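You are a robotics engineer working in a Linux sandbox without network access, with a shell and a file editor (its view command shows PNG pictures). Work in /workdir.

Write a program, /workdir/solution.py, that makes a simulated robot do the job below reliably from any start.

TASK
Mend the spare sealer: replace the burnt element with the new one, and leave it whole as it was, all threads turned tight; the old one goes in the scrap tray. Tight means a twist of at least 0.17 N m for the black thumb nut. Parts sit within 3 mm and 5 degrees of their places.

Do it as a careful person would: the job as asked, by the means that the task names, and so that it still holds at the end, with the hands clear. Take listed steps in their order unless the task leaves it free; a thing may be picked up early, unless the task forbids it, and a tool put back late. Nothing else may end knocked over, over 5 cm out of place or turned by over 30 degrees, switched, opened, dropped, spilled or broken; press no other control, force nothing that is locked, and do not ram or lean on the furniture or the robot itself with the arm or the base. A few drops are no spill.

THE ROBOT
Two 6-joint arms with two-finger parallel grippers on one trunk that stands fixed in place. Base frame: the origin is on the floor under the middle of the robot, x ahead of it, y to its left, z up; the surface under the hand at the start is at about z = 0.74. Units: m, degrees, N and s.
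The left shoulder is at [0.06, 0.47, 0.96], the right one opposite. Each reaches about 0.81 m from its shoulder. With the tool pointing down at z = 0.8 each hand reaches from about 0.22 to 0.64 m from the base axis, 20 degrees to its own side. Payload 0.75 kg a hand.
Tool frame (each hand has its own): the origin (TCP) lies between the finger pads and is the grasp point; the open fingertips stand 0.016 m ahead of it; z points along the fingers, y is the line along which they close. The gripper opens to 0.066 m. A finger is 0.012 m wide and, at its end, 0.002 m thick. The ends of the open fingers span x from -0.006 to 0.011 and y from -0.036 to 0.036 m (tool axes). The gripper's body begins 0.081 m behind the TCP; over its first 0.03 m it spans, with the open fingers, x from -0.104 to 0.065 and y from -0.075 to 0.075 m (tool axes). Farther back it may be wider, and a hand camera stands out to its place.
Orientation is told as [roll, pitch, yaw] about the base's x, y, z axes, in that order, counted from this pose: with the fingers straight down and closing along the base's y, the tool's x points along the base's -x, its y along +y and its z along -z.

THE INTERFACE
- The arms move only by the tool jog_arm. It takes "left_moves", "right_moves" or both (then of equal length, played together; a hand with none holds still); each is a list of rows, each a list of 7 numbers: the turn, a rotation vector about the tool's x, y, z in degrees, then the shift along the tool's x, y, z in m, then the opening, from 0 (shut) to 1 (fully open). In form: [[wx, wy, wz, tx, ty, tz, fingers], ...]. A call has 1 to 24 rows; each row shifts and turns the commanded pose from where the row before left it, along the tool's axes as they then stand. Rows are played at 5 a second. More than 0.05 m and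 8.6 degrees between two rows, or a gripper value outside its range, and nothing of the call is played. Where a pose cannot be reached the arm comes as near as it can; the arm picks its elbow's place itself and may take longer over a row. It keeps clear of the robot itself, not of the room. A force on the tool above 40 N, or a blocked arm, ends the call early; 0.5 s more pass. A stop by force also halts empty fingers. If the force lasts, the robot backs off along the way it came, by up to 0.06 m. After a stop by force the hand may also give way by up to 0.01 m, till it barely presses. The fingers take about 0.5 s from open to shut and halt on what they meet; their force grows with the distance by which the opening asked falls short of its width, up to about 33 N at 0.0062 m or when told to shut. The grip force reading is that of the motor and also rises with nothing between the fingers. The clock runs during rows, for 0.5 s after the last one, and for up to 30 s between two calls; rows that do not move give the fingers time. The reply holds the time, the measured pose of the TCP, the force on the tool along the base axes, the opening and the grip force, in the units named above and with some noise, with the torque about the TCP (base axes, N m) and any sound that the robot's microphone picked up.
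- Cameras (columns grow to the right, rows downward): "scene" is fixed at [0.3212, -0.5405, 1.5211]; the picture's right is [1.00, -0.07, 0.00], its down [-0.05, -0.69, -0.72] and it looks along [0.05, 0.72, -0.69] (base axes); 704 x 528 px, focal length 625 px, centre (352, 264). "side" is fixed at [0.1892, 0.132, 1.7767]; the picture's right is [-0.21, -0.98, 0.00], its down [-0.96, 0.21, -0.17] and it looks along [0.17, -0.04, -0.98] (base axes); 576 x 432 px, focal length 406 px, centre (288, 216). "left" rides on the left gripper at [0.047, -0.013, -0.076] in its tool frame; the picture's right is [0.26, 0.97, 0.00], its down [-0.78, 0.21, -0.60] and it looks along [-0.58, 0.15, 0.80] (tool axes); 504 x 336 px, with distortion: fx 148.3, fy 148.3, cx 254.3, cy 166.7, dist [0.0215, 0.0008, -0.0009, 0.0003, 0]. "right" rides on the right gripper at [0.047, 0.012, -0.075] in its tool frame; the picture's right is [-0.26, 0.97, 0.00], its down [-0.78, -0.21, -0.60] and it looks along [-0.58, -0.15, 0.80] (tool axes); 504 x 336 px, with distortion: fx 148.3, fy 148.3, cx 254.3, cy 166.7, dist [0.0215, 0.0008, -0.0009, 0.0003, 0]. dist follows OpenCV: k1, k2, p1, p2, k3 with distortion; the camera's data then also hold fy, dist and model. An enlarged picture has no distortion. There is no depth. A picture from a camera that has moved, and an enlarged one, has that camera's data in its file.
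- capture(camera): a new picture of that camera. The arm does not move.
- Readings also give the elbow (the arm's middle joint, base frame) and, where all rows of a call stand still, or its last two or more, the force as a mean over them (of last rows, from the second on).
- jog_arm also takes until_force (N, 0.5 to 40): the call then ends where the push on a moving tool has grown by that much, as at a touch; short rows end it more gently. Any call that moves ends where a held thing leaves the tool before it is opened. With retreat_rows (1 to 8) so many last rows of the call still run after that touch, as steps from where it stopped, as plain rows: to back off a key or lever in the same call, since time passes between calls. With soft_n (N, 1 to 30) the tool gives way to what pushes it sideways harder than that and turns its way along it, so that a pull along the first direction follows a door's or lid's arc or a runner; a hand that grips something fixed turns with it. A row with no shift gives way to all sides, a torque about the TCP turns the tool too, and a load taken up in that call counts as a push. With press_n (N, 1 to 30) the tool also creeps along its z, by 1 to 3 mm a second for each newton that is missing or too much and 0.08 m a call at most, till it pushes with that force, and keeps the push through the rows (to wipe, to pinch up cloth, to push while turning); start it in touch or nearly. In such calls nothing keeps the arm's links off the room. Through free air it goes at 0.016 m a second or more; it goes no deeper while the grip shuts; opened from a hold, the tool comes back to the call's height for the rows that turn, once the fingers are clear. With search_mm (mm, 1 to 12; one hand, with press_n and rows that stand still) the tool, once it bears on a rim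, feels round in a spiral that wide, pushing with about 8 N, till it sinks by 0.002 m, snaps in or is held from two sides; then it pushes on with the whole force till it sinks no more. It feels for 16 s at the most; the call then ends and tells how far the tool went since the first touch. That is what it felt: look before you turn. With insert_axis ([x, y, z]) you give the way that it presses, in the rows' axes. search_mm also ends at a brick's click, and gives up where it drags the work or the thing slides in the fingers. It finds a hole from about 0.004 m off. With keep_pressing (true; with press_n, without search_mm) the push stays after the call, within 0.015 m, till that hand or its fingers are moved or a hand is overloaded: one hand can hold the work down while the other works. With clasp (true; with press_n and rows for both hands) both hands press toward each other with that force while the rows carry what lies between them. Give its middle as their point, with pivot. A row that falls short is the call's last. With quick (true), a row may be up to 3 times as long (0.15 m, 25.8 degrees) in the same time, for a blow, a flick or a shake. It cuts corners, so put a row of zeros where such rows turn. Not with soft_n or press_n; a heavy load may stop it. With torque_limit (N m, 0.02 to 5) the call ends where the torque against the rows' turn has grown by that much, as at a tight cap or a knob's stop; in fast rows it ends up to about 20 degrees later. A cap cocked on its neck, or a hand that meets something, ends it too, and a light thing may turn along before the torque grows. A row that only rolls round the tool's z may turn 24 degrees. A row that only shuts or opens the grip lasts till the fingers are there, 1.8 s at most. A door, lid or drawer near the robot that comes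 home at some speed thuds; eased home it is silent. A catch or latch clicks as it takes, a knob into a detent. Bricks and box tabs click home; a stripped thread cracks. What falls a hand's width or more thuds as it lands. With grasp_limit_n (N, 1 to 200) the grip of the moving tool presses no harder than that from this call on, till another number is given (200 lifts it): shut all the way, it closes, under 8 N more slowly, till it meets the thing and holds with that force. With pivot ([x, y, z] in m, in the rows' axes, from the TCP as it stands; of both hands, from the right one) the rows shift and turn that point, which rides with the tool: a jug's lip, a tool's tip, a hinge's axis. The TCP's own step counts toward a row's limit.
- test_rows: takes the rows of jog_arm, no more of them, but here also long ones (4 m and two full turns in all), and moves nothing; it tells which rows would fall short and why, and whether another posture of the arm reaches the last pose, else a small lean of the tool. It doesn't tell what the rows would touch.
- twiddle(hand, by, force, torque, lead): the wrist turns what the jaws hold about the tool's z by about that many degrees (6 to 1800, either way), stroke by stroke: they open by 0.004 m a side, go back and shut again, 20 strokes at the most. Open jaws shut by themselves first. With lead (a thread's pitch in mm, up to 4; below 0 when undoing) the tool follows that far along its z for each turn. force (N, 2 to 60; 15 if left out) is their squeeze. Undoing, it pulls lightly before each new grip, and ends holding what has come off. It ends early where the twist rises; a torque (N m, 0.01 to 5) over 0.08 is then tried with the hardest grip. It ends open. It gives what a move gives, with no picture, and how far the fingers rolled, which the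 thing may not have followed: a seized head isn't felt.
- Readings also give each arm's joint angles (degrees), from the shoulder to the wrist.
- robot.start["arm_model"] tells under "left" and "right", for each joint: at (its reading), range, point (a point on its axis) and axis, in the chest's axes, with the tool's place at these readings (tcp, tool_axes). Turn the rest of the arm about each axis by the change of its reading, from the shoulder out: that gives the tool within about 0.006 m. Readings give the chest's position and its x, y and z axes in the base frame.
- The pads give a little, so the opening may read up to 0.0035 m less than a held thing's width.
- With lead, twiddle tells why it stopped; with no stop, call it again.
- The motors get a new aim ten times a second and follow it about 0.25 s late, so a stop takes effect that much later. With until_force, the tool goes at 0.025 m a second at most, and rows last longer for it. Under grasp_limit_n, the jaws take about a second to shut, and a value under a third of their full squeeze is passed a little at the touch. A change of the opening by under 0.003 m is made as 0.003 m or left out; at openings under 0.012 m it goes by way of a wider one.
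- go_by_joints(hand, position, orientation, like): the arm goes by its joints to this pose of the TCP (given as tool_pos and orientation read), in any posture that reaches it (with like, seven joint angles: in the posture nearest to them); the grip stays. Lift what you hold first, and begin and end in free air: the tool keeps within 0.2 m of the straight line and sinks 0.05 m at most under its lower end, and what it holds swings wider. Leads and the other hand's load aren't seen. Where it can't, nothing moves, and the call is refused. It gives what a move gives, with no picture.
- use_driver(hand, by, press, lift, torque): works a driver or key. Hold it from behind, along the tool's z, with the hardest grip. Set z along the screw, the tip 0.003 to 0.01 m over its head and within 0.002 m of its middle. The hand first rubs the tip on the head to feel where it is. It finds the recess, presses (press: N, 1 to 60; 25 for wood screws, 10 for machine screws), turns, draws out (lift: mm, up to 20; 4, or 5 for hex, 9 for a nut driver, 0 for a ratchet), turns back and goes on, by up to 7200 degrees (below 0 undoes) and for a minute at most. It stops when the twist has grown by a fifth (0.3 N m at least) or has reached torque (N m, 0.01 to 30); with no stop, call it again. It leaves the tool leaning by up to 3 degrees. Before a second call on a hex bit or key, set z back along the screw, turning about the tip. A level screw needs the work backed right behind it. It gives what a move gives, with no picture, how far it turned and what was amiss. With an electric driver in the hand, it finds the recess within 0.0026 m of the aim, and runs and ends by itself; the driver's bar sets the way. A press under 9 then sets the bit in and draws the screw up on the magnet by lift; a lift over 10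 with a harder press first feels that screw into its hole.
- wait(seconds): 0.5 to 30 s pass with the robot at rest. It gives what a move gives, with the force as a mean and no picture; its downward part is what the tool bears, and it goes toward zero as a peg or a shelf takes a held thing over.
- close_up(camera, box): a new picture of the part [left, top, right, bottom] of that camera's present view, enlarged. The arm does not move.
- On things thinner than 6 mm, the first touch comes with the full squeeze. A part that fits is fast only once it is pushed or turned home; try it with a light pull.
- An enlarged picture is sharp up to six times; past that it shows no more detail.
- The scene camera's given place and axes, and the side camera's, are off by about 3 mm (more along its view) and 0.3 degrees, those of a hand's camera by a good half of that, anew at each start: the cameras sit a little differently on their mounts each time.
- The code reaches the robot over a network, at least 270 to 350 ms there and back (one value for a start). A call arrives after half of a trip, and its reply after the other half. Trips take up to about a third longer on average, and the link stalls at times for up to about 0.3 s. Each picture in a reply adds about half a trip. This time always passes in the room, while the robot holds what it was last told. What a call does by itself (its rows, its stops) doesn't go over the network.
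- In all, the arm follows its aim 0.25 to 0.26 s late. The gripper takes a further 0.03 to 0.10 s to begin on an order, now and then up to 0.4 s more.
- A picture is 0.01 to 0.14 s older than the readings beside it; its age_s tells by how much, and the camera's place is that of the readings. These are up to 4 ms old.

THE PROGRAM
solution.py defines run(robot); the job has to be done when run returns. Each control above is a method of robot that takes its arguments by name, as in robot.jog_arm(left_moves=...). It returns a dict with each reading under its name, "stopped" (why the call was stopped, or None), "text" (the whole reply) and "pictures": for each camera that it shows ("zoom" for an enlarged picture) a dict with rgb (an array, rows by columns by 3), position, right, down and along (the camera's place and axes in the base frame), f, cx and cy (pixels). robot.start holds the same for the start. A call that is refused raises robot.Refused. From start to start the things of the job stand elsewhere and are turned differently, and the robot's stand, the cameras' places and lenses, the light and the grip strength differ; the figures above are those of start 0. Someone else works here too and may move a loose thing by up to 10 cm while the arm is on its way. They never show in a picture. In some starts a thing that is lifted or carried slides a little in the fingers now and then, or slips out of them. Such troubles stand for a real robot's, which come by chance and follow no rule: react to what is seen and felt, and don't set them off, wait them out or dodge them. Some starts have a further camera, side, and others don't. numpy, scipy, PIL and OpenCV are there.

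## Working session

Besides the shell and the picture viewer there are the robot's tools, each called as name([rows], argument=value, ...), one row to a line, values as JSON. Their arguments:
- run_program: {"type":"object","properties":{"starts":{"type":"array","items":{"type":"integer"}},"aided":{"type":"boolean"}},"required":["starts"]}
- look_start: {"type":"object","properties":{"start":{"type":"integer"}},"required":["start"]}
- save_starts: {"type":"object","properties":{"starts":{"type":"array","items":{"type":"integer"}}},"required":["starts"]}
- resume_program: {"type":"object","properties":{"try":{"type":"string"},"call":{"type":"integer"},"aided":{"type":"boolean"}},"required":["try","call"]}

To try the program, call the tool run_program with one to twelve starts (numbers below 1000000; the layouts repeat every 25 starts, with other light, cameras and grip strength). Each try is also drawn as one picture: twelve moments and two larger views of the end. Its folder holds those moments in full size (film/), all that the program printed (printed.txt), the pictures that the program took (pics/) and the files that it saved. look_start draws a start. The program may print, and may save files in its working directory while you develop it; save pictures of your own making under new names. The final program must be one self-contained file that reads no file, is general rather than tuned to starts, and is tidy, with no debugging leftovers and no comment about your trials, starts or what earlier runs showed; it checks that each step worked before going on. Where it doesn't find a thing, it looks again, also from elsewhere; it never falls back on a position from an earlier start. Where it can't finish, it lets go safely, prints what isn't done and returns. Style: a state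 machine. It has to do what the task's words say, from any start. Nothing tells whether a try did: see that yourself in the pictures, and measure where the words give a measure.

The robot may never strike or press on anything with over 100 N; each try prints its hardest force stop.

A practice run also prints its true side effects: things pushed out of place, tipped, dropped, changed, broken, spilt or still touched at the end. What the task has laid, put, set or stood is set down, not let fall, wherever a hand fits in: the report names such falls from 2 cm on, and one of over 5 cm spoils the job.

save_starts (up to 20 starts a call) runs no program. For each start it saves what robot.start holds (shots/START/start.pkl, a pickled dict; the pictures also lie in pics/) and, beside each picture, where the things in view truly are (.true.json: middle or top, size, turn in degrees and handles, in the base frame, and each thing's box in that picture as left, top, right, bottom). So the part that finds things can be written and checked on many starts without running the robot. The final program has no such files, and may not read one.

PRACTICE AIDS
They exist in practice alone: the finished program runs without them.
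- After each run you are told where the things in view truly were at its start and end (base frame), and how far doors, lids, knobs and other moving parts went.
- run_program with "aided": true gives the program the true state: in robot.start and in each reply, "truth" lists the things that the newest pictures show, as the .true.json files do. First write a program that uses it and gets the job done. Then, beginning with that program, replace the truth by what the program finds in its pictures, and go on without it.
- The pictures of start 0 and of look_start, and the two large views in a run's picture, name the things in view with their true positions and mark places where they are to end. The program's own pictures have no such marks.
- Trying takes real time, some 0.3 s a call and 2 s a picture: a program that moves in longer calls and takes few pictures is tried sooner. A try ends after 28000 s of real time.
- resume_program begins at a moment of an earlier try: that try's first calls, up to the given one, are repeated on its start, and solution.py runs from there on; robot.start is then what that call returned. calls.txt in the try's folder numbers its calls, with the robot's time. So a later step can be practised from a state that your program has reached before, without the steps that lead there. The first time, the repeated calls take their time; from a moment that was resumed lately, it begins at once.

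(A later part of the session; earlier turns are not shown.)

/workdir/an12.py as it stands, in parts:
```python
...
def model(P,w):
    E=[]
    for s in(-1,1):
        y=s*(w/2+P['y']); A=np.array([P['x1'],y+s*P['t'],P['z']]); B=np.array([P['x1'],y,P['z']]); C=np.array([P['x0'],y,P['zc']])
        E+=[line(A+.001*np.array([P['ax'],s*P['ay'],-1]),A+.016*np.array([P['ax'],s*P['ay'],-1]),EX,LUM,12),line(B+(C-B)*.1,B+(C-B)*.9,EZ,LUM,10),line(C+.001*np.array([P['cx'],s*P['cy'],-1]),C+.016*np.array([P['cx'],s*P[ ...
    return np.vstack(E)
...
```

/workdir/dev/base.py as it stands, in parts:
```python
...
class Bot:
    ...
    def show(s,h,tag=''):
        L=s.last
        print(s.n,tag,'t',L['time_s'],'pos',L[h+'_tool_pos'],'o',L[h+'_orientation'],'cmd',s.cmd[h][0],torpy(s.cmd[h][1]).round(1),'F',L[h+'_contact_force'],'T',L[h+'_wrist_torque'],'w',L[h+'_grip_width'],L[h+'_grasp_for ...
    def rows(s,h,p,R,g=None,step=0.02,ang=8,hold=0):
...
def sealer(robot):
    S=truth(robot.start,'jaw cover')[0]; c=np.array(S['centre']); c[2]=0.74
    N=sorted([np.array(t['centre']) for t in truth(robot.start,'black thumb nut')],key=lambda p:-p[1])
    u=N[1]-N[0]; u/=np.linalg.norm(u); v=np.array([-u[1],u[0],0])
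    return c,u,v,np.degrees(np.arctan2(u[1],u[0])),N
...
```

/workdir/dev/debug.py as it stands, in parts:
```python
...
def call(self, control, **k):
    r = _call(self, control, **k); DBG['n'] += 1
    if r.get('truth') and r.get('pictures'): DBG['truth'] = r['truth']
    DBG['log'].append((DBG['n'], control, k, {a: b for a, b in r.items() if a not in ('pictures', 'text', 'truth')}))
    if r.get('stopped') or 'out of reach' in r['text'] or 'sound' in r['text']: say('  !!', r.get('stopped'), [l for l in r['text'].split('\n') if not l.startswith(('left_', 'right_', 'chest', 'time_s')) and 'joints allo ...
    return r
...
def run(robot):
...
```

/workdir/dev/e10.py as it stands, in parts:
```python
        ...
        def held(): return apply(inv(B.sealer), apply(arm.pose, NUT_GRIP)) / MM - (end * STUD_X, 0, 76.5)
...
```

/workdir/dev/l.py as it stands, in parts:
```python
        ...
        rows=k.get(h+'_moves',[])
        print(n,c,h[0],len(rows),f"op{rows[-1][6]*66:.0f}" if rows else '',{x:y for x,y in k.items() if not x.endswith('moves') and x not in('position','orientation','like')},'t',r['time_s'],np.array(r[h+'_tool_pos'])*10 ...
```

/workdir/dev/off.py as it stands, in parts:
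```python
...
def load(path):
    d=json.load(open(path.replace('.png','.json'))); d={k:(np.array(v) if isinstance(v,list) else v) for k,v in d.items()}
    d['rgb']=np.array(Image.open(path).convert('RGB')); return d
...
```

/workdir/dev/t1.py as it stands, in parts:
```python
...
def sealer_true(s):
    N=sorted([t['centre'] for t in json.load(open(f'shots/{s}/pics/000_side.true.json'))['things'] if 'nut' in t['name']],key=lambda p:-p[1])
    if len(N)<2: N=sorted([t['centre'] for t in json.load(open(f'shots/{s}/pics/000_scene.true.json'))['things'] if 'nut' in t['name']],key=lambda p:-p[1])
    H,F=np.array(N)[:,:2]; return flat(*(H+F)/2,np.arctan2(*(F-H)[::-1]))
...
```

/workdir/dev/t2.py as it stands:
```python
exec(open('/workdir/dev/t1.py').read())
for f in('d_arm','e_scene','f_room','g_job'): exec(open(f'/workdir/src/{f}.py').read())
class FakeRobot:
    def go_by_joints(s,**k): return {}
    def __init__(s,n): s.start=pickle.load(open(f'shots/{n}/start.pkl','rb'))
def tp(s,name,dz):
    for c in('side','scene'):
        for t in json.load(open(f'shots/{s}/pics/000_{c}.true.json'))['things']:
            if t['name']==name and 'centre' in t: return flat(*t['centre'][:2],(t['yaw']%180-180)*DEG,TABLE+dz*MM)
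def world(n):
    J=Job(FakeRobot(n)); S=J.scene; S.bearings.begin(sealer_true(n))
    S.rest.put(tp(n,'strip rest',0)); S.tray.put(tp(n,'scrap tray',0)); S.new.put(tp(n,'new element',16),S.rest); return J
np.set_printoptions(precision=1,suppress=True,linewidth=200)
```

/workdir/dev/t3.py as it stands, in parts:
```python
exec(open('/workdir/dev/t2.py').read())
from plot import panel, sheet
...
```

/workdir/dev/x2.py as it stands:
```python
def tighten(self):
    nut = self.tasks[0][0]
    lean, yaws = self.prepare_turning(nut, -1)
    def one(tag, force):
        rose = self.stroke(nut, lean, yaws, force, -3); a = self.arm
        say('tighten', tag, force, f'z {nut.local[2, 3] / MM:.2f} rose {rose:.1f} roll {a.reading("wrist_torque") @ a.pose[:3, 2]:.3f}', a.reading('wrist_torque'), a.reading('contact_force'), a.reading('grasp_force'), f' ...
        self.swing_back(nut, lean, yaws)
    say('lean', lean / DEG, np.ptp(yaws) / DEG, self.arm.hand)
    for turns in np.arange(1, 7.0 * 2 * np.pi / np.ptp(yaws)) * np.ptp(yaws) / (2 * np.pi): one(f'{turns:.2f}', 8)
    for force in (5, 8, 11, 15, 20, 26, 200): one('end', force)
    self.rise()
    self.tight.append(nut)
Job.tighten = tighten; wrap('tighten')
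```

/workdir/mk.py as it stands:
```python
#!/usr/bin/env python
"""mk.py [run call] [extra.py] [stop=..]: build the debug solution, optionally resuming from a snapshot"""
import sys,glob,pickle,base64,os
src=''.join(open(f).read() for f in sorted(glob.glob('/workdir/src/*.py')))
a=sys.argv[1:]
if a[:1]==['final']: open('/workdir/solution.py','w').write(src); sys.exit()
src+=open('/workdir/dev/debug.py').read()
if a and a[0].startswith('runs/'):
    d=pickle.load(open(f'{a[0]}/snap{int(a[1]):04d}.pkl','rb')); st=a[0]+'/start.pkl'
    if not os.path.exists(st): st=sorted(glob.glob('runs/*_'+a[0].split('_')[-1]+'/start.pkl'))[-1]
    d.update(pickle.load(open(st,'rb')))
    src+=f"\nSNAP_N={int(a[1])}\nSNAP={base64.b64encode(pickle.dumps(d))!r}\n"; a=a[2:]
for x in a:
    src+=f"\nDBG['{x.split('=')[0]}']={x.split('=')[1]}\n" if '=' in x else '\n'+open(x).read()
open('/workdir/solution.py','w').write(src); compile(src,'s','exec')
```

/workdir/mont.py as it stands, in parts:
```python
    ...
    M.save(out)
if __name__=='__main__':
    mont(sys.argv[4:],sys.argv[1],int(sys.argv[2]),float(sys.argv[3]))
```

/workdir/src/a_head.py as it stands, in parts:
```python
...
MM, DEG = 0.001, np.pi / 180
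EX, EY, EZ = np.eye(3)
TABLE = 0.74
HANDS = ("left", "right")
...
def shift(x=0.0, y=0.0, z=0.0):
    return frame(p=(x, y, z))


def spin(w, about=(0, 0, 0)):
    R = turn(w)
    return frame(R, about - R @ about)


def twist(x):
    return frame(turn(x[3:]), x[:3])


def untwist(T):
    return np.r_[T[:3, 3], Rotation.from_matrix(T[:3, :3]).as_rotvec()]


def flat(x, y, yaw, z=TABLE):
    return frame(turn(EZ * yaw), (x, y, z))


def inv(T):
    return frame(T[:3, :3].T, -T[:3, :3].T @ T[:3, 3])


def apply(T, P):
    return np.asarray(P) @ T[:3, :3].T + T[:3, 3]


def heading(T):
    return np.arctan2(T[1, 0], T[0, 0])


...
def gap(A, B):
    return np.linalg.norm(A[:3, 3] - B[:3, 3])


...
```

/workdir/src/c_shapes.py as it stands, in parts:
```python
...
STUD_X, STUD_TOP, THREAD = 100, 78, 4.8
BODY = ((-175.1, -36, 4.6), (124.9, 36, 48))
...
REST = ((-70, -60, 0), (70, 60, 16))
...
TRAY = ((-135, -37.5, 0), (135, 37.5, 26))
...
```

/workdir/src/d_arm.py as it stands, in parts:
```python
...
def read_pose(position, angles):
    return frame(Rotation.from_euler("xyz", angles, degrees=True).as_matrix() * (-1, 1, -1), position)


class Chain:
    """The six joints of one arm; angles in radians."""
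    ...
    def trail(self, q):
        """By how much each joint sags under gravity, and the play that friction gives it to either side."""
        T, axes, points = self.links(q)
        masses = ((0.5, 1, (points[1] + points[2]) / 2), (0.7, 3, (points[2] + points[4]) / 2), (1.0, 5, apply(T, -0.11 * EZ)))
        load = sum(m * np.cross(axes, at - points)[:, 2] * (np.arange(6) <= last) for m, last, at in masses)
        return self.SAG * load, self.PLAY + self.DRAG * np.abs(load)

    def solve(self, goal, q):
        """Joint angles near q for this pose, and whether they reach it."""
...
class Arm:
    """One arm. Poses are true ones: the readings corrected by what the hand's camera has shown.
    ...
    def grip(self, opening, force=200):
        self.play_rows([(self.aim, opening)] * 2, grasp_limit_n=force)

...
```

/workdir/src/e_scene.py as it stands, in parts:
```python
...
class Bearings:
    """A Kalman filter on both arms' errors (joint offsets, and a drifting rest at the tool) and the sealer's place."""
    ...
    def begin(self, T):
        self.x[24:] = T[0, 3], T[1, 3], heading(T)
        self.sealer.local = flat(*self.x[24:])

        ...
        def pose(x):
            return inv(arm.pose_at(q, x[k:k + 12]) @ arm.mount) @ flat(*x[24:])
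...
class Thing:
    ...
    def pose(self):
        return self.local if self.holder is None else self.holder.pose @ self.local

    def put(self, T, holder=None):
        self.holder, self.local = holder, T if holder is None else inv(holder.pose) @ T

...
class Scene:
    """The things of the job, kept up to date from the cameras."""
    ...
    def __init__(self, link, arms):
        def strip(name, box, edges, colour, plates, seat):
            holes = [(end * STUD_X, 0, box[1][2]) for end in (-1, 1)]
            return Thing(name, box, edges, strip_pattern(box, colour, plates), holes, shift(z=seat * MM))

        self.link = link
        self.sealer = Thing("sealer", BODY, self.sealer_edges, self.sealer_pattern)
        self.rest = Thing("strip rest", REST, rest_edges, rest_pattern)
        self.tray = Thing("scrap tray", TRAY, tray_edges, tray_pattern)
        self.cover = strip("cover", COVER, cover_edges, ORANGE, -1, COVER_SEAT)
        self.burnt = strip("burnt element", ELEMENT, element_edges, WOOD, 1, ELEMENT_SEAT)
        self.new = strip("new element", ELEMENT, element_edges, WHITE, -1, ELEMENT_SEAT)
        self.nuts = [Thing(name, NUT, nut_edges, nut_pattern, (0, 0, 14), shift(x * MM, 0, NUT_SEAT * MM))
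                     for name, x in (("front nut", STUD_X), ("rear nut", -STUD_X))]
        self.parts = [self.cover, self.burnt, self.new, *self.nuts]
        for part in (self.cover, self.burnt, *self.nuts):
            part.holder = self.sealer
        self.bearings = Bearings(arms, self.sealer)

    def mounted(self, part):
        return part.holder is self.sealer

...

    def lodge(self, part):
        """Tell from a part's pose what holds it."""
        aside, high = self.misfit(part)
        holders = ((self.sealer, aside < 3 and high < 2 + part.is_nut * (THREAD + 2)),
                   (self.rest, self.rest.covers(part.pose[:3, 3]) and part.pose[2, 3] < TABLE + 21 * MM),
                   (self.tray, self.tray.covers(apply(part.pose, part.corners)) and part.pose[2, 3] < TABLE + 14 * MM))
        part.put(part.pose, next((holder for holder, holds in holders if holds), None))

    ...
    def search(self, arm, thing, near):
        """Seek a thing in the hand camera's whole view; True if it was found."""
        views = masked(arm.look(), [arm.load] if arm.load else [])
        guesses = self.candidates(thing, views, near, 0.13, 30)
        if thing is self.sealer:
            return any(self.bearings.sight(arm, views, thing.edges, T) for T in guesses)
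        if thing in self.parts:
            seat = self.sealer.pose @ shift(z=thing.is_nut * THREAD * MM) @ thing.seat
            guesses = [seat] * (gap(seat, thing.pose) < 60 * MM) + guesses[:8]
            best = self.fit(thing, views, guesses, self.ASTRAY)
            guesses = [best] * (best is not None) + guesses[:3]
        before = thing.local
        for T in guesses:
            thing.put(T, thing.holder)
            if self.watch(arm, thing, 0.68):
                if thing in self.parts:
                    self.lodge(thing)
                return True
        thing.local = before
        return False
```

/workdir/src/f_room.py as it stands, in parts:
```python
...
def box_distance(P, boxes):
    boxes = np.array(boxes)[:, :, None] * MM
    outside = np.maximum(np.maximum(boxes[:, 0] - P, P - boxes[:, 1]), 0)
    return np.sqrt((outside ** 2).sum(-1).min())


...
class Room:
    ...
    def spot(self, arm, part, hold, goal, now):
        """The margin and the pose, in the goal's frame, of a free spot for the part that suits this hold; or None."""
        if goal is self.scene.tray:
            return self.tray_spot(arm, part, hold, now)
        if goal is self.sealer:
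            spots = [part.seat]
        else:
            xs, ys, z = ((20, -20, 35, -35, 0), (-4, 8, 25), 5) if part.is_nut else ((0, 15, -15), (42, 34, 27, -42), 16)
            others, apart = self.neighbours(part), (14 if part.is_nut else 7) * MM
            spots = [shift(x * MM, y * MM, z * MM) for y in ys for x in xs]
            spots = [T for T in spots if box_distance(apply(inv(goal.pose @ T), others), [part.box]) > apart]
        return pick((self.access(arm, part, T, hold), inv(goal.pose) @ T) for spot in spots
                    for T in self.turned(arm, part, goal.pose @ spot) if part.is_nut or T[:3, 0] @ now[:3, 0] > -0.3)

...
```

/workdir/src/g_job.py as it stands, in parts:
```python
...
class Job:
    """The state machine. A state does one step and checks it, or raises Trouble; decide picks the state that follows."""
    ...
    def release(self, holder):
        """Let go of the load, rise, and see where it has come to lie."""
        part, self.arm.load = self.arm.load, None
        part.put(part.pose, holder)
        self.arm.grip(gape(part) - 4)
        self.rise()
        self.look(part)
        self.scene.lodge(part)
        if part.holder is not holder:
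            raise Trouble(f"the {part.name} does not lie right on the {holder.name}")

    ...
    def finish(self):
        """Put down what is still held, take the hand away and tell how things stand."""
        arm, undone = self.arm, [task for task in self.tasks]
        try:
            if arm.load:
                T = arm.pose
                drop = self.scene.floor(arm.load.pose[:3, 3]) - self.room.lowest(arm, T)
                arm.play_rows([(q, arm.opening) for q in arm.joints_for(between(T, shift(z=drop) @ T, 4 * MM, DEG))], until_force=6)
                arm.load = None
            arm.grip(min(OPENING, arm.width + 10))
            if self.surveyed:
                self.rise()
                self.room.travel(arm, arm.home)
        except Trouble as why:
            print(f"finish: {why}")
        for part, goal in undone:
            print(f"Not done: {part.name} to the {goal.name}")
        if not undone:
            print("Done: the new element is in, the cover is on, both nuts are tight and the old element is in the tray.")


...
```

```bash
cd /workdir && sed -i 's/guesses = \[seat\] \* (gap(seat, thing.pose) < 60 \* MM) + guesses\[:8\]/guesses = ([seat] if gap(seat, thing.pose) < 60 * MM else []) + guesses[:8]/' src/e_scene.py && grep -h "see \|sight" runs/018_start*/dbg.txt | cut -c1-170; cat > dev/mock.py <<'E'
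"""Offline smoke test: ideal arms, oracle vision. mock.py seed... ; seeds <12 are the saved layouts; env EV=move|slip"""
exec(open('/workdir/dev/t2.py').read())
import traceback, io, contextlib
BASE=pickle.load(open('shots/0/start.pkl','rb'))
def layout(n,rng):
    if n<12: return sealer_true(n),tp(n,'strip rest',0),tp(n,'scrap tray',0)
    S=flat(rng.uniform(.43,.49),rng.choice([-1,1])*rng.uniform(.03,.13),rng.uniform(-106,-72)*DEG)
    return S,flat(*apply(S,(rng.uniform(-.06,.065),-rng.uniform(.122,.152),0))[:2],heading(S)+rng.uniform(-12,12)*DEG),flat(*apply(S,(rng.uniform(-.025,.025),rng.uniform(.102,.12),0))[:2],heading(S)+rng.uniform(-7,7)*DEG)
class Mock:
    class Refused(Exception): pass
    def __init__(s,n,ev):
        s.rng=rng=np.random.default_rng(n); s.start=dict(BASE); s.t=0; s.n=0; s.ev=ev; s.notes=[]
        S,R,T=layout(n,rng); s.true={'sealer':S,'strip rest':R,'scrap tray':T,'new element':R@shift(0,-.044,.016),'cover':S@shift(z=.0575),'burnt element':S@shift(z=.06),'front nut':S@shift(.1,0,.0665),'rear nut':S@shift(-.1,0,.0665)}
        s.turns={'front nut':0.,'rear nut':0.}; s.ch={h:Chain(BASE,h) for h in HANDS}; s.q={h:np.array(BASE[h+'_joint angles'])[s.ch[h].used]*DEG for h in HANDS}
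        s.cmd={h:s.ch[h].pose(s.q[h]) for h in HANDS}; s.w={h:66. for h in HANDS}; s.held={h:None for h in HANDS}; s.tq={h:0 for h in HANDS}; s.force=200; s.when=rng.integers(0,8); s.after=rng.integers(1,30); s.carried=0
    def goto(s,h,T):
        c=s.ch[h]; q,ok=c.solve(T,s.q[h]); ok=ok and (q>c.range[:,0]-.05).all() and (q<c.range[:,1]+.05).all(); s.cmd[h]=T
        if ok: s.q[h]=q-c.trail(q-c.trail(q)[0])[0]
        return ok
    def reply(s,stopped=None,text=''):
        s.n+=1; r=dict(stopped=stopped,text=text,time_s=s.t)
        if s.n>4000: raise RuntimeError('endless')
        for h in HANDS:
            T=s.ch[h].pose(s.q[h]); a=np.zeros(7); a[s.ch[h].used]=s.q[h]/DEG
            r.update({h+'_tool_pos':T[:3,3],h+'_orientation':Rotation.from_matrix(T[:3,:3]*(-1,1,-1)).as_euler('xyz',degrees=True),h+'_joint angles':a,h+'_grip_width':s.w[h]*MM,h+'_grasp_force':min(33,s.force),h+'_wrist_torque':np.array([0,0,s.tq[h]]),h+'_contact_force':np.zeros(3)})
        return r
    def go_by_joints(s,hand,position,orientation,like): s.goto(hand,read_pose(position,orientation)); return s.reply()
    def wait(s,seconds): return s.reply()
    def drop(s,h):
        name=s.held[h][0]; s.held[h]=None; T=s.true[name]; P=apply(inv(s.true['sealer']),T[:3,3])/MM; nut='nut' in name
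        if name in s.turns: return
        if abs(P[1])<2 and abs(abs(P[0])-100*nut)<2:
            s.true[name]=s.true['sealer']@shift(np.sign(P[0])*.1*nut,0,.0713 if nut else .0575 if name=='cover' else .06)
            if nut: s.turns[name]=6.
            return
        z=0
        for k,box,zz in(('sealer',BODY,48),('strip rest',REST,5 if nut else 16),('scrap tray',TRAY,4)):
            Q=apply(inv(s.true[k]),T[:3,3])[:2]/MM
            if (Q>box[0][:2]).all() and (Q<box[1][:2]).all(): z=zz
        if z==48 and abs(P[1])<18: T=shift(*s.true['sealer'][:3,1]*(np.sign(P[1])*18-P[1])*MM)@T
        s.true[name]=flat(*T[:2,3],heading(T),TABLE+z*MM)
    def jog_arm(s,left_moves=None,right_moves=None,**k):
        h='left' if left_moves else 'right'; rows=left_moves or right_moves; s.force=k.get('grasp_limit_n',s.force); s.t+=.5; assert len(rows)<=24
        for r in rows: assert np.linalg.norm(r[3:6])<=.05 and np.linalg.norm(r[:3])<=8.6,r
        for r in rows:
            A=s.ch[h].pose(s.q[h]); s.t+=.2
            if not s.goto(h,s.cmd[h]@twist(np.r_[r[3:6],np.array(r[:3])*DEG])): return s.reply(text='out of reach')
            T=s.ch[h].pose(s.q[h]); op=r[6]*66
            if s.held[h] and op>s.w[h]+1: s.drop(h)
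            if s.held[h]:
                name,L=s.held[h]
                if name in s.turns:
                    s.turns[name]+=untwist(T@inv(A))[5]/2/np.pi; s.tq[h]=.15+(s.turns[name]<=0)*.02*min(33,s.force); s.turns[name]=max(0,s.turns[name]); s.true[name][2,3]=TABLE+(66.5+.8*min(6,s.turns[name]))*MM
                    up=(T@L)[2,3]-s.true[name][2,3]
                    if s.turns[name]>6 and up>.001: del s.turns[name]
                    else: s.q[h]=s.ch[h].solve(shift(z=-up)@T,s.q[h])[0]
                else:
                    s.true[name]=T@L; s.carried+=(8-len(s.job.tasks)==s.when)
                    if s.ev=='slip' and s.carried==s.after: s.ev=None; s.drop(h); s.w[h]=0; s.notes.append(f'slip {name} {apply(inv(s.true["sealer"]),s.true[name][:3,3])/MM}'); return s.reply('the held thing left the tool')
                continue
            s.w[h]=op
            for p in s.job.scene.parts:
                L=inv(T)@s.true[p.name]; P=apply(inv(L),(.004,0,.013))/MM
                if op<2*p.box[1,1] and abs(P[0])<p.box[1,0] and abs(P[1])<8 and -9<P[2]<p.box[1,2]: s.held[h]=p.name,L; s.w[h]=2*p.box[1,1]-.7; break
        return s.reply()
    def disturb(s):
        if s.ev=='move' and 8-len(s.job.tasks)==s.when and not s.job.missing and not s.job.uncalibrated:
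            s.ev=None; part,goal=s.job.tasks[0]; name=os.environ.get('WHAT') or (goal.name if s.job.scene.mounted(part) else s.rng.choice([part.name,'strip rest'])); th={t.name:t for t in [s.job.scene.sealer,s.job.scene.rest,s.job.scene.tray]+s.job.scene.parts}
            group=[name]+[p.name for p in s.job.scene.parts if p.holder is th[name]]
            for _ in range(300):
                a=s.rng.uniform(0,7); D=shift(*s.rng.uniform(.03,.1)*np.array([np.cos(a),np.sin(a)]),TABLE-s.true[name][2,3])
                W=np.vstack([apply(D@s.true[g],th[g].wire) for g in group])
                if W[:,0].min()>.2 and W[:,0].max()<.66 and all(box_distance(apply(inv(s.true[o]),W)*(1,1,0),[t.box*(1,1,0)])>.008 for o,t in th.items() if o not in group):
                    for g in group: s.true[g]=D@s.true[g]
                    s.notes.append(f'moved {name} to {s.true[name][:2,3]/MM}'); return
class V:
    def __init__(s,pose): s.pose=pose; s.clear=np.zeros(1)
    def hide(s,*a): pass
    def shows(s,p): P=apply(inv(s.pose),p); return P[2]>.02 and abs(P[0])<1.7*P[2] and abs(P[1])<1.13*P[2]
def oracle(thing,views,near):
    T=M.true[thing.name]
    if views and not any(views[0].shows(p) for p in apply(T,thing.corners)): return None
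    return flat(*T[:2,3],heading(near),T[2,3]) if thing.is_nut else T if T[:3,0]@near[:3,0]>0 else T@spin(np.pi*EZ)
def mfit(self,thing,views,guesses,prior,least=0):
    T=oracle(thing,views,guesses[0]) if guesses else None; thing.seen=T is not None and min(gap(T,g) for g in guesses)<.008; return T if thing.seen else None
def msight(self,arm,views,model,guess=None):
    model(np.array([0,-.1,.2])); T=M.true['sealer']
    if gap(T,self.sealer.pose if guess is None else guess)>.01: return False
    self.begin(T); return True
def mcand(self,thing,views,near,span,turns):
    T=oracle(thing,views,near); return [T] if T is not None and np.abs(T-near)[:2,3].max()<span else []
Scene.fit,Bearings.sight,Scene.candidates,Scene.fixed_views=mfit,msight,mcand,lambda s:[]
Arm.look=lambda s,points=():M.disturb() or [V(s.pose@s.mount)]; Arm.fit_mount=lambda s:True
if __name__=='__main__':
  for n in [k for a in sys.argv[1:] for k in (range(*map(int,a.split(':'))) if ':' in a else [int(a)])]:
    M=Mock(n,os.environ.get('EV')); t=time.time(); out=io.StringIO(); lay=' '.join(f'{M.true[k][:2,3]/MM}{heading(M.true[k])/DEG:.0f}' for k in('sealer','strip rest','scrap tray'))
    with contextlib.redirect_stdout(out):
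        try: M.job=Job(M); M.job.run()
        except Exception: print(traceback.format_exc()[-900:])
    L=out.getvalue().split('\n'); ok=any(l.startswith('Done') for l in L); L=[l for l in dict.fromkeys(L) if l and not l.startswith(('Done','Not done'))]
    if not ok or not os.environ.get('Q'): print(n,'OK' if ok else 'FAIL '+lay,f'{M.t:.0f}s cpu {time.time()-t:.0f}',*M.notes,'|',' | '.join(L),flush=True)
E
(python dev/mock.py 0:3 > /tmp/o1 2>&1 &  python dev/mock.py 3:6 > /tmp/o2 2>&1; wait); cat /tmp/o1 /tmp/o2 | cut -c1-700
```

```text
[14]   sight left True 0.88 266 corr (12.8 0.1 -0.8) (-0.6 -0.1 -1.2) S (449.0 95.6 -93.6)
[23]   sight right True 0.93 246 corr (4.5 -12.8 2.7) (-2.6 4.7 -1.9) S (460.5 109.2 -93.1)
[25]   sight right True 0.91 242 corr (0.5 0.2 -0.3) (-0.0 0.1 0.0) S (461.0 109.8 -93.1)
[25]   see scrap tray  True 0.90 66 n0/1 moved (-2.2 3.4 0.3 0.0 0.0 -1.8) sd (0.5 0.5 0.4) onS (17.1 117.5 0.3)
[29]   sight right True 0.79 140 corr (-0.8 1.4 -1.2) (-0.2 -0.1 -0.1) S (461.1 110.0 -93.0)
[29]   see strip rest  True 0.77 66 n1/9 moved (-3.5 4.3 -0.5 -0.1 -0.0 0.6) sd (0.3 0.1 0.4) onS (38.2 -145.0 -0.5)
[14]   sight left True 0.84 213 corr (-16.1 9.9 -0.6) (3.2 1.7 1.3) S (484.9 69.1 -72.9)
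[23]   sight right True 0.94 282 corr (-16.6 18.9 0.5) (3.1 -2.7 -2.2) S (473.3 54.0 -71.2)
[25]   sight right True 0.94 282 corr (-0.2 0.0 0.0) (-0.0 -0.1 -0.0) S (473.2 53.8 -71.2)
[25]   see scrap tray  True 0.97 56 n0/1 moved (-0.3 4.4 0.1 0.0 0.0 -0.7) sd (0.5 0.5 0.4) onS (11.5 107.0 0.1)
[29]   sight right True 0.74 126 corr (3.3 -0.9 -0.3) (0.2 -0.3 0.2) S (472.1 53.0 -72.3)
[29]   see strip rest  True 0.74 68 n6/9 moved (-9.8 -1.6 -0.5 -0.1 0.0 -1.0) sd (0.3 0.1 0.4) onS (-38.2 -145.3 -0.5)
[15]   sight left True 0.70 160 corr (-14.0 1.0 1.1) (-1.1 -1.1 1.2) S (487.7 -111.4 -79.8)
[25]   sight right True 0.91 274 corr (10.3 5.6 -1.2) (2.1 -1.1 1.2) S (491.2 -107.7 -79.9)
[27]   sight right True 0.91 274 corr (0.0 -0.1 -0.0) (0.0 0.0 0.0) S (491.3 -107.6 -79.9)
[27]   see scrap tray  True 0.94 61 n0/1 moved (0.6 4.4 0.2 0.0 -0.0 -0.5) sd (0.6 0.4 0.5) onS (13.0 114.6 0.2)
[31]   sight right True 0.72 114 corr (4.0 -0.8 -0.1) (-0.1 -0.4 0.2) S (488.2 -109.2 -80.8)
[31]   see strip rest  True 0.72 65 n0/9 moved (-1.0 2.1 -0.2 -0.0 -0.0 0.1) sd (0.3 0.2 0.4) onS (-32.5 -136.6 -0.2)
[14]   sight left True 0.89 267 corr (0.4 0.8 -1.7) (-1.2 -1.9 3.3) S (475.0 54.5 -91.7)
[23]   sight right True 0.97 289 corr (8.8 6.1 -5.2) (-2.1 -0.3 -0.5) S (473.8 54.0 -92.4)
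[25]   sight right True 0.96 286 corr (0.0 0.1 0.0) (-0.0 0.0 0.0) S (473.7 53.9 -92.4)
[25]   see scrap tray  True 1.00 65 n0/1 moved (3.9 5.0 0.2 0.0 -0.0 1.9) sd (0.8 0.6 0.5) onS (24.8 122.3 0.2)
[27]   sight right True 0.97 288 corr (0.1 0.0 -0.0) (-0.0 0.0 0.0) S (473.8 53.9 -92.4)
[27]   see strip rest  True 0.77 27 n0/9 moved (3.1 -0.1 -0.0 0.0 0.0 -1.3) sd (0.6 0.2 0.5) onS (62.7 -133.0 -0.0)
0 FAIL [454.5 102. ]-94 [307.  70.]-90 [568.  77.]-90 329s cpu 18 | undo: the fingers did not close on the front nut
1 FAIL [449.5 -35. ]-98 [305. -71.]-98 [562. -67.]-92 339s cpu 19 | undo: the fingers did not close on the front nut
2 FAIL [475.  62.]-87 [334.  56.]-71 [584.  77.]-80 315s cpu 16 | undo: the fingers did not close on the front nut
3 FAIL [472.5  52. ]-72 [323.  40.]-77 [577.  73.]-78 301s cpu 13 | undo: the fingers did not close on the front nut
4 FAIL [ 480.  -100.5]-80 [341. -95.]-89 [593. -93.]-87 343s cpu 17 | undo: the fingers did not close on the front nut
5 FAIL [470.  57.]-91 [337.  -8.]-84 [589.  31.]-88 330s cpu 17 | undo: the fingers did not close on the front nut
```

```bash
cd /workdir && python - <<'E'
p='dev/mock.py'; s=open(p).read()
s=s.replace("if ok: s.q[h]=q-c.trail(q-c.trail(q)[0])[0]","if ok: sag,play=c.trail(q-c.trail(q)[0]); s.q[h]=np.clip(s.q[h],q-sag-play,q-sag+play)")
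open(p,'w').write(s)
E
(python dev/mock.py 0:2 > /tmp/o1 2>&1 &  python dev/mock.py 3:5 > /tmp/o2 2>&1; wait); cat /tmp/o1 /tmp/o2 | cut -c1-900
```

```text
0 FAIL [454.5 102. ]-94 [307.  70.]-90 [568.  77.]-90 550s cpu 10 | set_down: the burnt element is not where it was | Traceback (most recent call last): |   File "/workdir/dev/mock.py", line 98, in <module> |     try: M.job=Job(M); M.job.run() |                        ~~~~~~~~~^^ |   File "<string>", line 31, in run |   File "<string>", line 263, in fit | NameError: name 'say' is not defined. Did you mean: 'ray'?
1 FAIL [449.5 -35. ]-98 [305. -71.]-98 [562. -67.]-92 562s cpu 11 | set_down: the burnt element is not where it was | Traceback (most recent call last): |   File "/workdir/dev/mock.py", line 98, in <module> |     try: M.job=Job(M); M.job.run() |                        ~~~~~~~~~^^ |   File "<string>", line 31, in run |   File "<string>", line 263, in fit | NameError: name 'say' is not defined. Did you mean: 'ray'?
3 FAIL [472.5  52. ]-72 [323.  40.]-77 [577.  73.]-78 558s cpu 18 | set_down: the burnt element is not where it was | Traceback (most recent call last): |   File "/workdir/dev/mock.py", line 98, in <module> |     try: M.job=Job(M); M.job.run() |                        ~~~~~~~~~^^ |   File "<string>", line 31, in run |   File "<string>", line 263, in fit | NameError: name 'say' is not defined. Did you mean: 'ray'?
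4 FAIL [ 480.  -100.5]-80 [341. -95.]-89 [593. -93.]-87 573s cpu 11 | set_down: the burnt element is not where it was | Traceback (most recent call last): |   File "/workdir/dev/mock.py", line 98, in <module> |     try: M.job=Job(M); M.job.run() |                        ~~~~~~~~~^^ |   File "<string>", line 31, in run |   File "<string>", line 263, in fit | NameError: name 'say' is not defined. Did you mean: 'ray'?
```

```bash
cd /workdir && cat > dev/ed.py <<'E'
class Ed:
    def __init__(s,p): s.p=p; s.s=open(p).read()
    def __enter__(s): return s
    def __exit__(s,e,*a):
        if e is None: open(s.p,'w').write(s.s)
    def rep(s,a,b): assert s.s.count(a)==1,(a,s.s.count(a)); s.s=s.s.replace(a,b)
    def cut(s,a,b,new): assert s.s.count(a)==1,(a,s.s.count(a)); i=s.s.index(a); j=s.s.index(b,i); s.s=s.s[:i]+new+s.s[j:]
A,B,C,D,E,F,G=['/workdir/src/'+f+'.py' for f in 'a_head b_vision c_shapes d_arm e_scene f_room g_job'.split()]
E
python - <<'X'
from dev.ed import *
with Ed(E) as e:
    e.rep('''    def lodge(self''','''    def level(self, part, holder):
        """The height (mm) at which a part comes to lie when it is put on this holder."""
        if holder is self.sealer:
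            return part.seat[2, 3] / MM + THREAD * part.is_nut
        return 4 if holder is self.tray else 5 if part.is_nut else 16

    def lodge(self''')
with Ed(F) as e:
    e.rep("xs, ys, z = ((20, -20, 35, -35, 0), (-4, 8, 25), 5) if part.is_nut else ((0, 15, -15), (42, 34, 27, -42), 16)","xs, ys = ((20, -20, 35, -35, 0), (-4, 8, 25)) if part.is_nut else ((0, 15, -15), (42, 34, 27, -42))")
    e.rep("shift(x * MM, y * MM, z * MM) for y in ys","shift(x * MM, y * MM, self.scene.level(part, goal) * MM) for y in ys")
with Ed(G) as e:
    e.rep("        part.put(part.pose, holder)\n        self.arm.grip(gape","        part.put(flat(*part.pose[:2, 3], heading(part.pose), TABLE + self.scene.level(part, holder) * MM), holder)\n        self.arm.grip(gape")
with Ed('dev/mock.py') as e: e.rep("BASE=","say=lambda *a:0\nBASE=")
X
(python dev/mock.py 0:6 > /tmp/o1 2>&1 &  python dev/mock.py 6:12 > /tmp/o2 2>&1; wait); cat /tmp/o1 /tmp/o2 | cut -c1-500
```

```text
0 OK 1137s cpu 19 | 
1 OK 1206s cpu 19 | 
2 OK 1148s cpu 19 | 
3 OK 1158s cpu 30 | 
4 OK 1221s cpu 25 | 
5 OK 1156s cpu 32 | 
6 OK 1181s cpu 18 | 
7 OK 1135s cpu 20 | 
8 OK 1174s cpu 20 | 
9 OK 1138s cpu 21 | 
10 OK 1148s cpu 23 | 
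11 OK 1185s cpu 23 | 
```

```bash
cd /workdir && ./mk.py dev/x2.py; (OMP_NUM_THREADS=1 nohup python dev/mock.py 12:60 > /tmp/o1 2>&1 &)
```

```text
(no output)
```

run_program(starts=[0,3,4,5], aided=true)

```text
start 0: the program ran to its end; ended at 770 s after 429 calls; force stops 0; side effects: burnt strip was dropped, not set down; picture: runs/019_start0/film.png
truly, at the start (base frame, m): spare sealer middle [0.456, 0.127, 0.796], turned -93.0 degrees; new element middle [0.263, 0.07, 0.758], turned -90.0 degrees; jaw cover middle [0.454, 0.102, 0.802], turned -93.0 degrees; black thumb nut middle [0.461, 0.202, 0.814], turned -93.0 degrees; black thumb nut middle [0.448, 0.002, 0.814], turned -93.0 degrees; scrap tray top [0.568, 0.077, 0.744], turned -90.0 degrees; spare sealer arm middle [0.468, 0.327, 0.985], turned to 115.0 degrees (shut 0.0, open 115.0); strip rest middle [0.307, 0.07, 0.748], turned -90.0 degrees; folded red t-shirt middle [0.448, -0.2, 0.771], turned -88.0 degrees; folded grey t-shirt middle [0.445, -0.196, 0.75], turned -91.0 degrees; scrap tray middle [0.568, 0.077, 0.753], turned -90.0 degrees; sealer leaflet middle [0.755, 0.056, 0.873], turned -82.0 degrees; yellow t-shirt middle [0.37, -0.44, 0.77], its own corners (two of the hem, then the upper outer ends) [[0.292, -0.42, 0.742], [0.359, -0.468, 0.744], [0.359, -0.526, 0.741], [0.314, -0.351, 0.741]], the middle of its top edge [0.469, -0.464, 0.749], 17% lying open
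truly, at the end (base frame, m): spare sealer middle [0.451, 0.128, 0.796], turned -95.0 degrees; new element middle [0.264, 0.07, 0.758], turned -90.0 degrees; jaw cover middle [0.344, 0.071, 0.761], turned -90.0 degrees; black thumb nut middle [0.303, 0.102, 0.752], turned -39.0 degrees; black thumb nut middle [0.306, 0.052, 0.752], turned -86.0 degrees; burnt element middle [0.568, 0.067, 0.776], turned -32.0 degrees; scrap tray top [0.568, 0.077, 0.744], turned -90.0 degrees; spare sealer arm middle [0.468, 0.329, 0.985], turned to 115.0 degrees (shut 0.0, open 115.0); yellow t-shirt middle [0.37, -0.44, 0.77], its own corners (two of the hem, then the upper outer ends) [[0.292, -0.42, 0.742], [0.359, -0.468, 0.744], [0.359, -0.526, 0.741], [0.314, -0.351, 0.741]], the middle of its top edge [0.469, -0.464, 0.749], 17% lying open; folded red t-shirt middle [0.448, -0.2, 0.771], turned -88.0 degrees; folded grey t-shirt middle [0.445, -0.196, 0.75], turned -91.0 degrees
truly, parts that move: spare sealer arm turns from 0 (shut) to 115 (open) degrees: 115 at the start, 115 to 115 on the way, 115 at the end
set_down: the scrap tray is not where it was
set_down: the scrap tray is not where it was
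set_down: the scrap tray is not where it was
set_down: the left hand cannot bring the burnt element to the strip rest
set_down: the left hand cannot bring the burnt element to the strip rest
set_down: the left hand cannot bring the burnt element to the strip rest
set_down: the left hand cannot bring the burnt element to the strip rest
set_down: the left hand cannot bring the burnt element to the strip rest
set_down: the left hand cannot bring the burnt element to the strip rest
set_down: the left hand cannot bring the burnt element to the strip rest
Not done: burnt element to the strip rest
Not done: burnt element to the scrap tray
Not done: new element to the sealer
Not done: cover to the sealer
Not done: rear nut to the sealer
Not done: front nut to the sealer

start 3: the program ran to its end; ended at 839 s after 449 calls; force stops 0; side effects: burnt strip was dropped, not set down; picture: runs/019_start3/film.png
truly, at the start (base frame, m): spare sealer middle [0.465, 0.076, 0.796], turned -72.0 degrees; new element middle [0.281, 0.03, 0.758], turned -77.0 degrees; jaw cover middle [0.472, 0.052, 0.802], turned -72.0 degrees; black thumb nut middle [0.442, 0.147, 0.814], turned -72.0 degrees; black thumb nut middle [0.503, -0.043, 0.814], turned -72.0 degrees; burnt element middle [0.472, 0.052, 0.802], turned -72.0 degrees; scrap tray top [0.577, 0.073, 0.744], turned -78.0 degrees; spare sealer arm middle [0.404, 0.267, 0.985], turned to 115.0 degrees (shut 0.0, open 115.0); strip rest middle [0.323, 0.04, 0.748], turned -77.0 degrees; folded red t-shirt middle [0.516, -0.223, 0.771], turned -76.0 degrees; folded grey t-shirt middle [0.513, -0.22, 0.75], turned -79.0 degrees; scrap tray middle [0.577, 0.073, 0.753], turned -78.0 degrees
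truly, at the end (base frame, m): spare sealer middle [0.462, 0.077, 0.796], turned -72.0 degrees; new element middle [0.281, 0.03, 0.758], turned -77.0 degrees; jaw cover middle [0.366, 0.049, 0.761], turned -77.0 degrees; black thumb nut middle [0.313, 0.071, 0.752], turned -22.0 degrees; black thumb nut middle [0.323, 0.019, 0.752], turned -80.0 degrees; burnt element middle [0.57, 0.11, 0.775], turned -12.0 degrees; scrap tray top [0.577, 0.073, 0.744], turned -78.0 degrees; spare sealer arm middle [0.402, 0.268, 0.985], turned to 115.0 degrees (shut 0.0, open 115.0); yellow t-shirt middle [0.491, -0.474, 0.77], its own corners (two of the hem, then the upper outer ends) [[0.41, -0.47, 0.742], [0.486, -0.504, 0.744], [0.497, -0.56, 0.741], [0.418, -0.398, 0.741]], the middle of its top edge [0.592, -0.477, 0.749], 17% lying open; folded red t-shirt middle [0.516, -0.223, 0.771], turned -76.0 degrees; folded grey t-shirt middle [0.513, -0.22, 0.75], turned -79.0 degrees
truly, parts that move: spare sealer arm turns from 0 (shut) to 115 (open) degrees: 115 at the start, 115 to 115 on the way, 115 at the end
set_down: the scrap tray is not where it was
set_down: the scrap tray is not where it was
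set_down: the scrap tray is not where it was
set_down: the left hand cannot bring the burnt element to the strip rest
set_down: the left hand cannot bring the burnt element to the strip rest
set_down: the left hand cannot bring the burnt element to the strip rest
set_down: the left hand cannot bring the burnt element to the strip rest
set_down: the left hand cannot bring the burnt element to the strip rest
set_down: the left hand cannot bring the burnt element to the strip rest
set_down: the left hand cannot bring the burnt element to the strip rest
Not done: burnt element to the strip rest
Not done: burnt element to the scrap tray
Not done: new element to the sealer
Not done: cover to the sealer
Not done: rear nut to the sealer
Not done: front nut to the sealer

start 4: the program ran to its end; ended at 796 s after 456 calls; force stops 0; side effects: none; picture: runs/019_start4/film.png
truly, at the start (base frame, m): spare sealer middle [0.476, -0.075, 0.796], turned -80.0 degrees; new element middle [0.297, -0.095, 0.758], turned -89.0 degrees; jaw cover middle [0.48, -0.1, 0.802], turned -80.0 degrees; black thumb nut middle [0.463, -0.002, 0.814], turned -80.0 degrees; black thumb nut middle [0.497, -0.199, 0.814], turned -80.0 degrees; scrap tray top [0.593, -0.093, 0.744], turned -87.0 degrees; spare sealer arm middle [0.441, 0.122, 0.985], turned to 115.0 degrees (shut 0.0, open 115.0); strip rest middle [0.341, -0.095, 0.748], turned -89.0 degrees; folded red t-shirt middle [0.486, -0.375, 0.771], turned -86.0 degrees; folded grey t-shirt middle [0.483, -0.372, 0.75], turned -88.0 degrees; scrap tray middle [0.593, -0.093, 0.753], turned -87.0 degrees
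truly, at the end (base frame, m): 
truly, parts that move: spare sealer arm turns from 0 (shut) to 115 (open) degrees: 115 at the start, 115 to 115 on the way, 115 at the end
set_down: the strip rest is not where it was
set_down: the cover is not where it was
take: no hand can bring the cover to the strip rest
take: no hand can bring the cover to the strip rest
take: no hand can bring the cover to the strip rest
take: no hand can bring the cover to the strip rest
take: no hand can bring the cover to the strip rest
take: no hand can bring the cover to the strip rest
take: no hand can bring the cover to the strip rest
take: no hand can bring the cover to the strip rest
Not done: cover to the strip rest
Not done: burnt element to the scrap tray
Not done: new element to the sealer
Not done: cover to the sealer
Not done: rear nut to the sealer
Not done: front nut to the sealer

start 5: the program ran to its end; ended at 846 s after 489 calls; force stops 0; side effects: none; picture: runs/019_start5/film.png
truly, at the start (base frame, m): spare sealer middle [0.47, 0.082, 0.796], turned -91.0 degrees; new element middle [0.293, -0.013, 0.758], turned -84.0 degrees; jaw cover middle [0.47, 0.057, 0.802], turned -91.0 degrees; black thumb nut middle [0.471, 0.157, 0.814], turned -91.0 degrees; black thumb nut middle [0.469, -0.043, 0.814], turned -91.0 degrees; scrap tray top [0.589, 0.031, 0.744], turned -88.0 degrees; spare sealer arm middle [0.472, 0.283, 0.985], turned to 115.0 degrees (shut 0.0, open 115.0); strip rest middle [0.337, -0.008, 0.748], turned -84.0 degrees; folded red t-shirt middle [0.476, -0.249, 0.771], turned -87.0 degrees; folded grey t-shirt middle [0.473, -0.245, 0.75], turned -89.0 degrees; scrap tray middle [0.589, 0.031, 0.753], turned -88.0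 degrees
truly, at the end (base frame, m): spare sealer middle [0.462, 0.082, 0.796], turned -94.0 degrees; new element middle [0.293, -0.013, 0.758], turned -84.0 degrees; jaw cover middle [0.376, 0.016, 0.761], turned -83.0 degrees; black thumb nut middle [0.341, 0.023, 0.752], turned 91.0 degrees; black thumb nut middle [0.334, -0.026, 0.752], turned -52.0 degrees; burnt element middle [0.596, 0.017, 0.768], turned -155.0 degrees; scrap tray top [0.589, 0.031, 0.744], turned -88.0 degrees; spare sealer arm middle [0.476, 0.283, 0.985], turned to 115.0 degrees (shut 0.0, open 115.0); yellow t-shirt middle [0.405, -0.491, 0.77], its own corners (two of the hem, then the upper outer ends) [[0.327, -0.472, 0.742], [0.395, -0.519, 0.744], [0.396, -0.577, 0.741], [0.347, -0.403, 0.741]], the middle of its top edge [0.504, -0.512, 0.749], 17% lying open; folded red t-shirt middle [0.476, -0.249, 0.771], turned -87.0 degrees; folded grey t-shirt middle [0.473, -0.245, 0.75], turned -89.0 degrees
truly, parts that move: spare sealer arm turns from 0 (shut) to 115 (open) degrees: 115 at the start, 115 to 115 on the way, 115 at the end
set_down: the strip rest is not where it was
set_down: the scrap tray is not where it was
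set_down: the scrap tray is not where it was
set_down: the scrap tray is not where it was
set_down: the right hand cannot bring the burnt element to the strip rest
set_down: the right hand cannot bring the burnt element to the strip rest
set_down: the right hand cannot bring the burnt element to the strip rest
set_down: the right hand cannot bring the burnt element to the strip rest
set_down: the right hand cannot bring the burnt element to the strip rest
set_down: the right hand cannot bring the burnt element to the strip rest
set_down: the right hand cannot bring the burnt element to the strip rest
Not done: burnt element to the strip rest
Not done: burnt element to the scrap tray
Not done: new element to the sealer
Not done: cover to the sealer
Not done: rear nut to the sealer
Not done: front nut to the sealer
```

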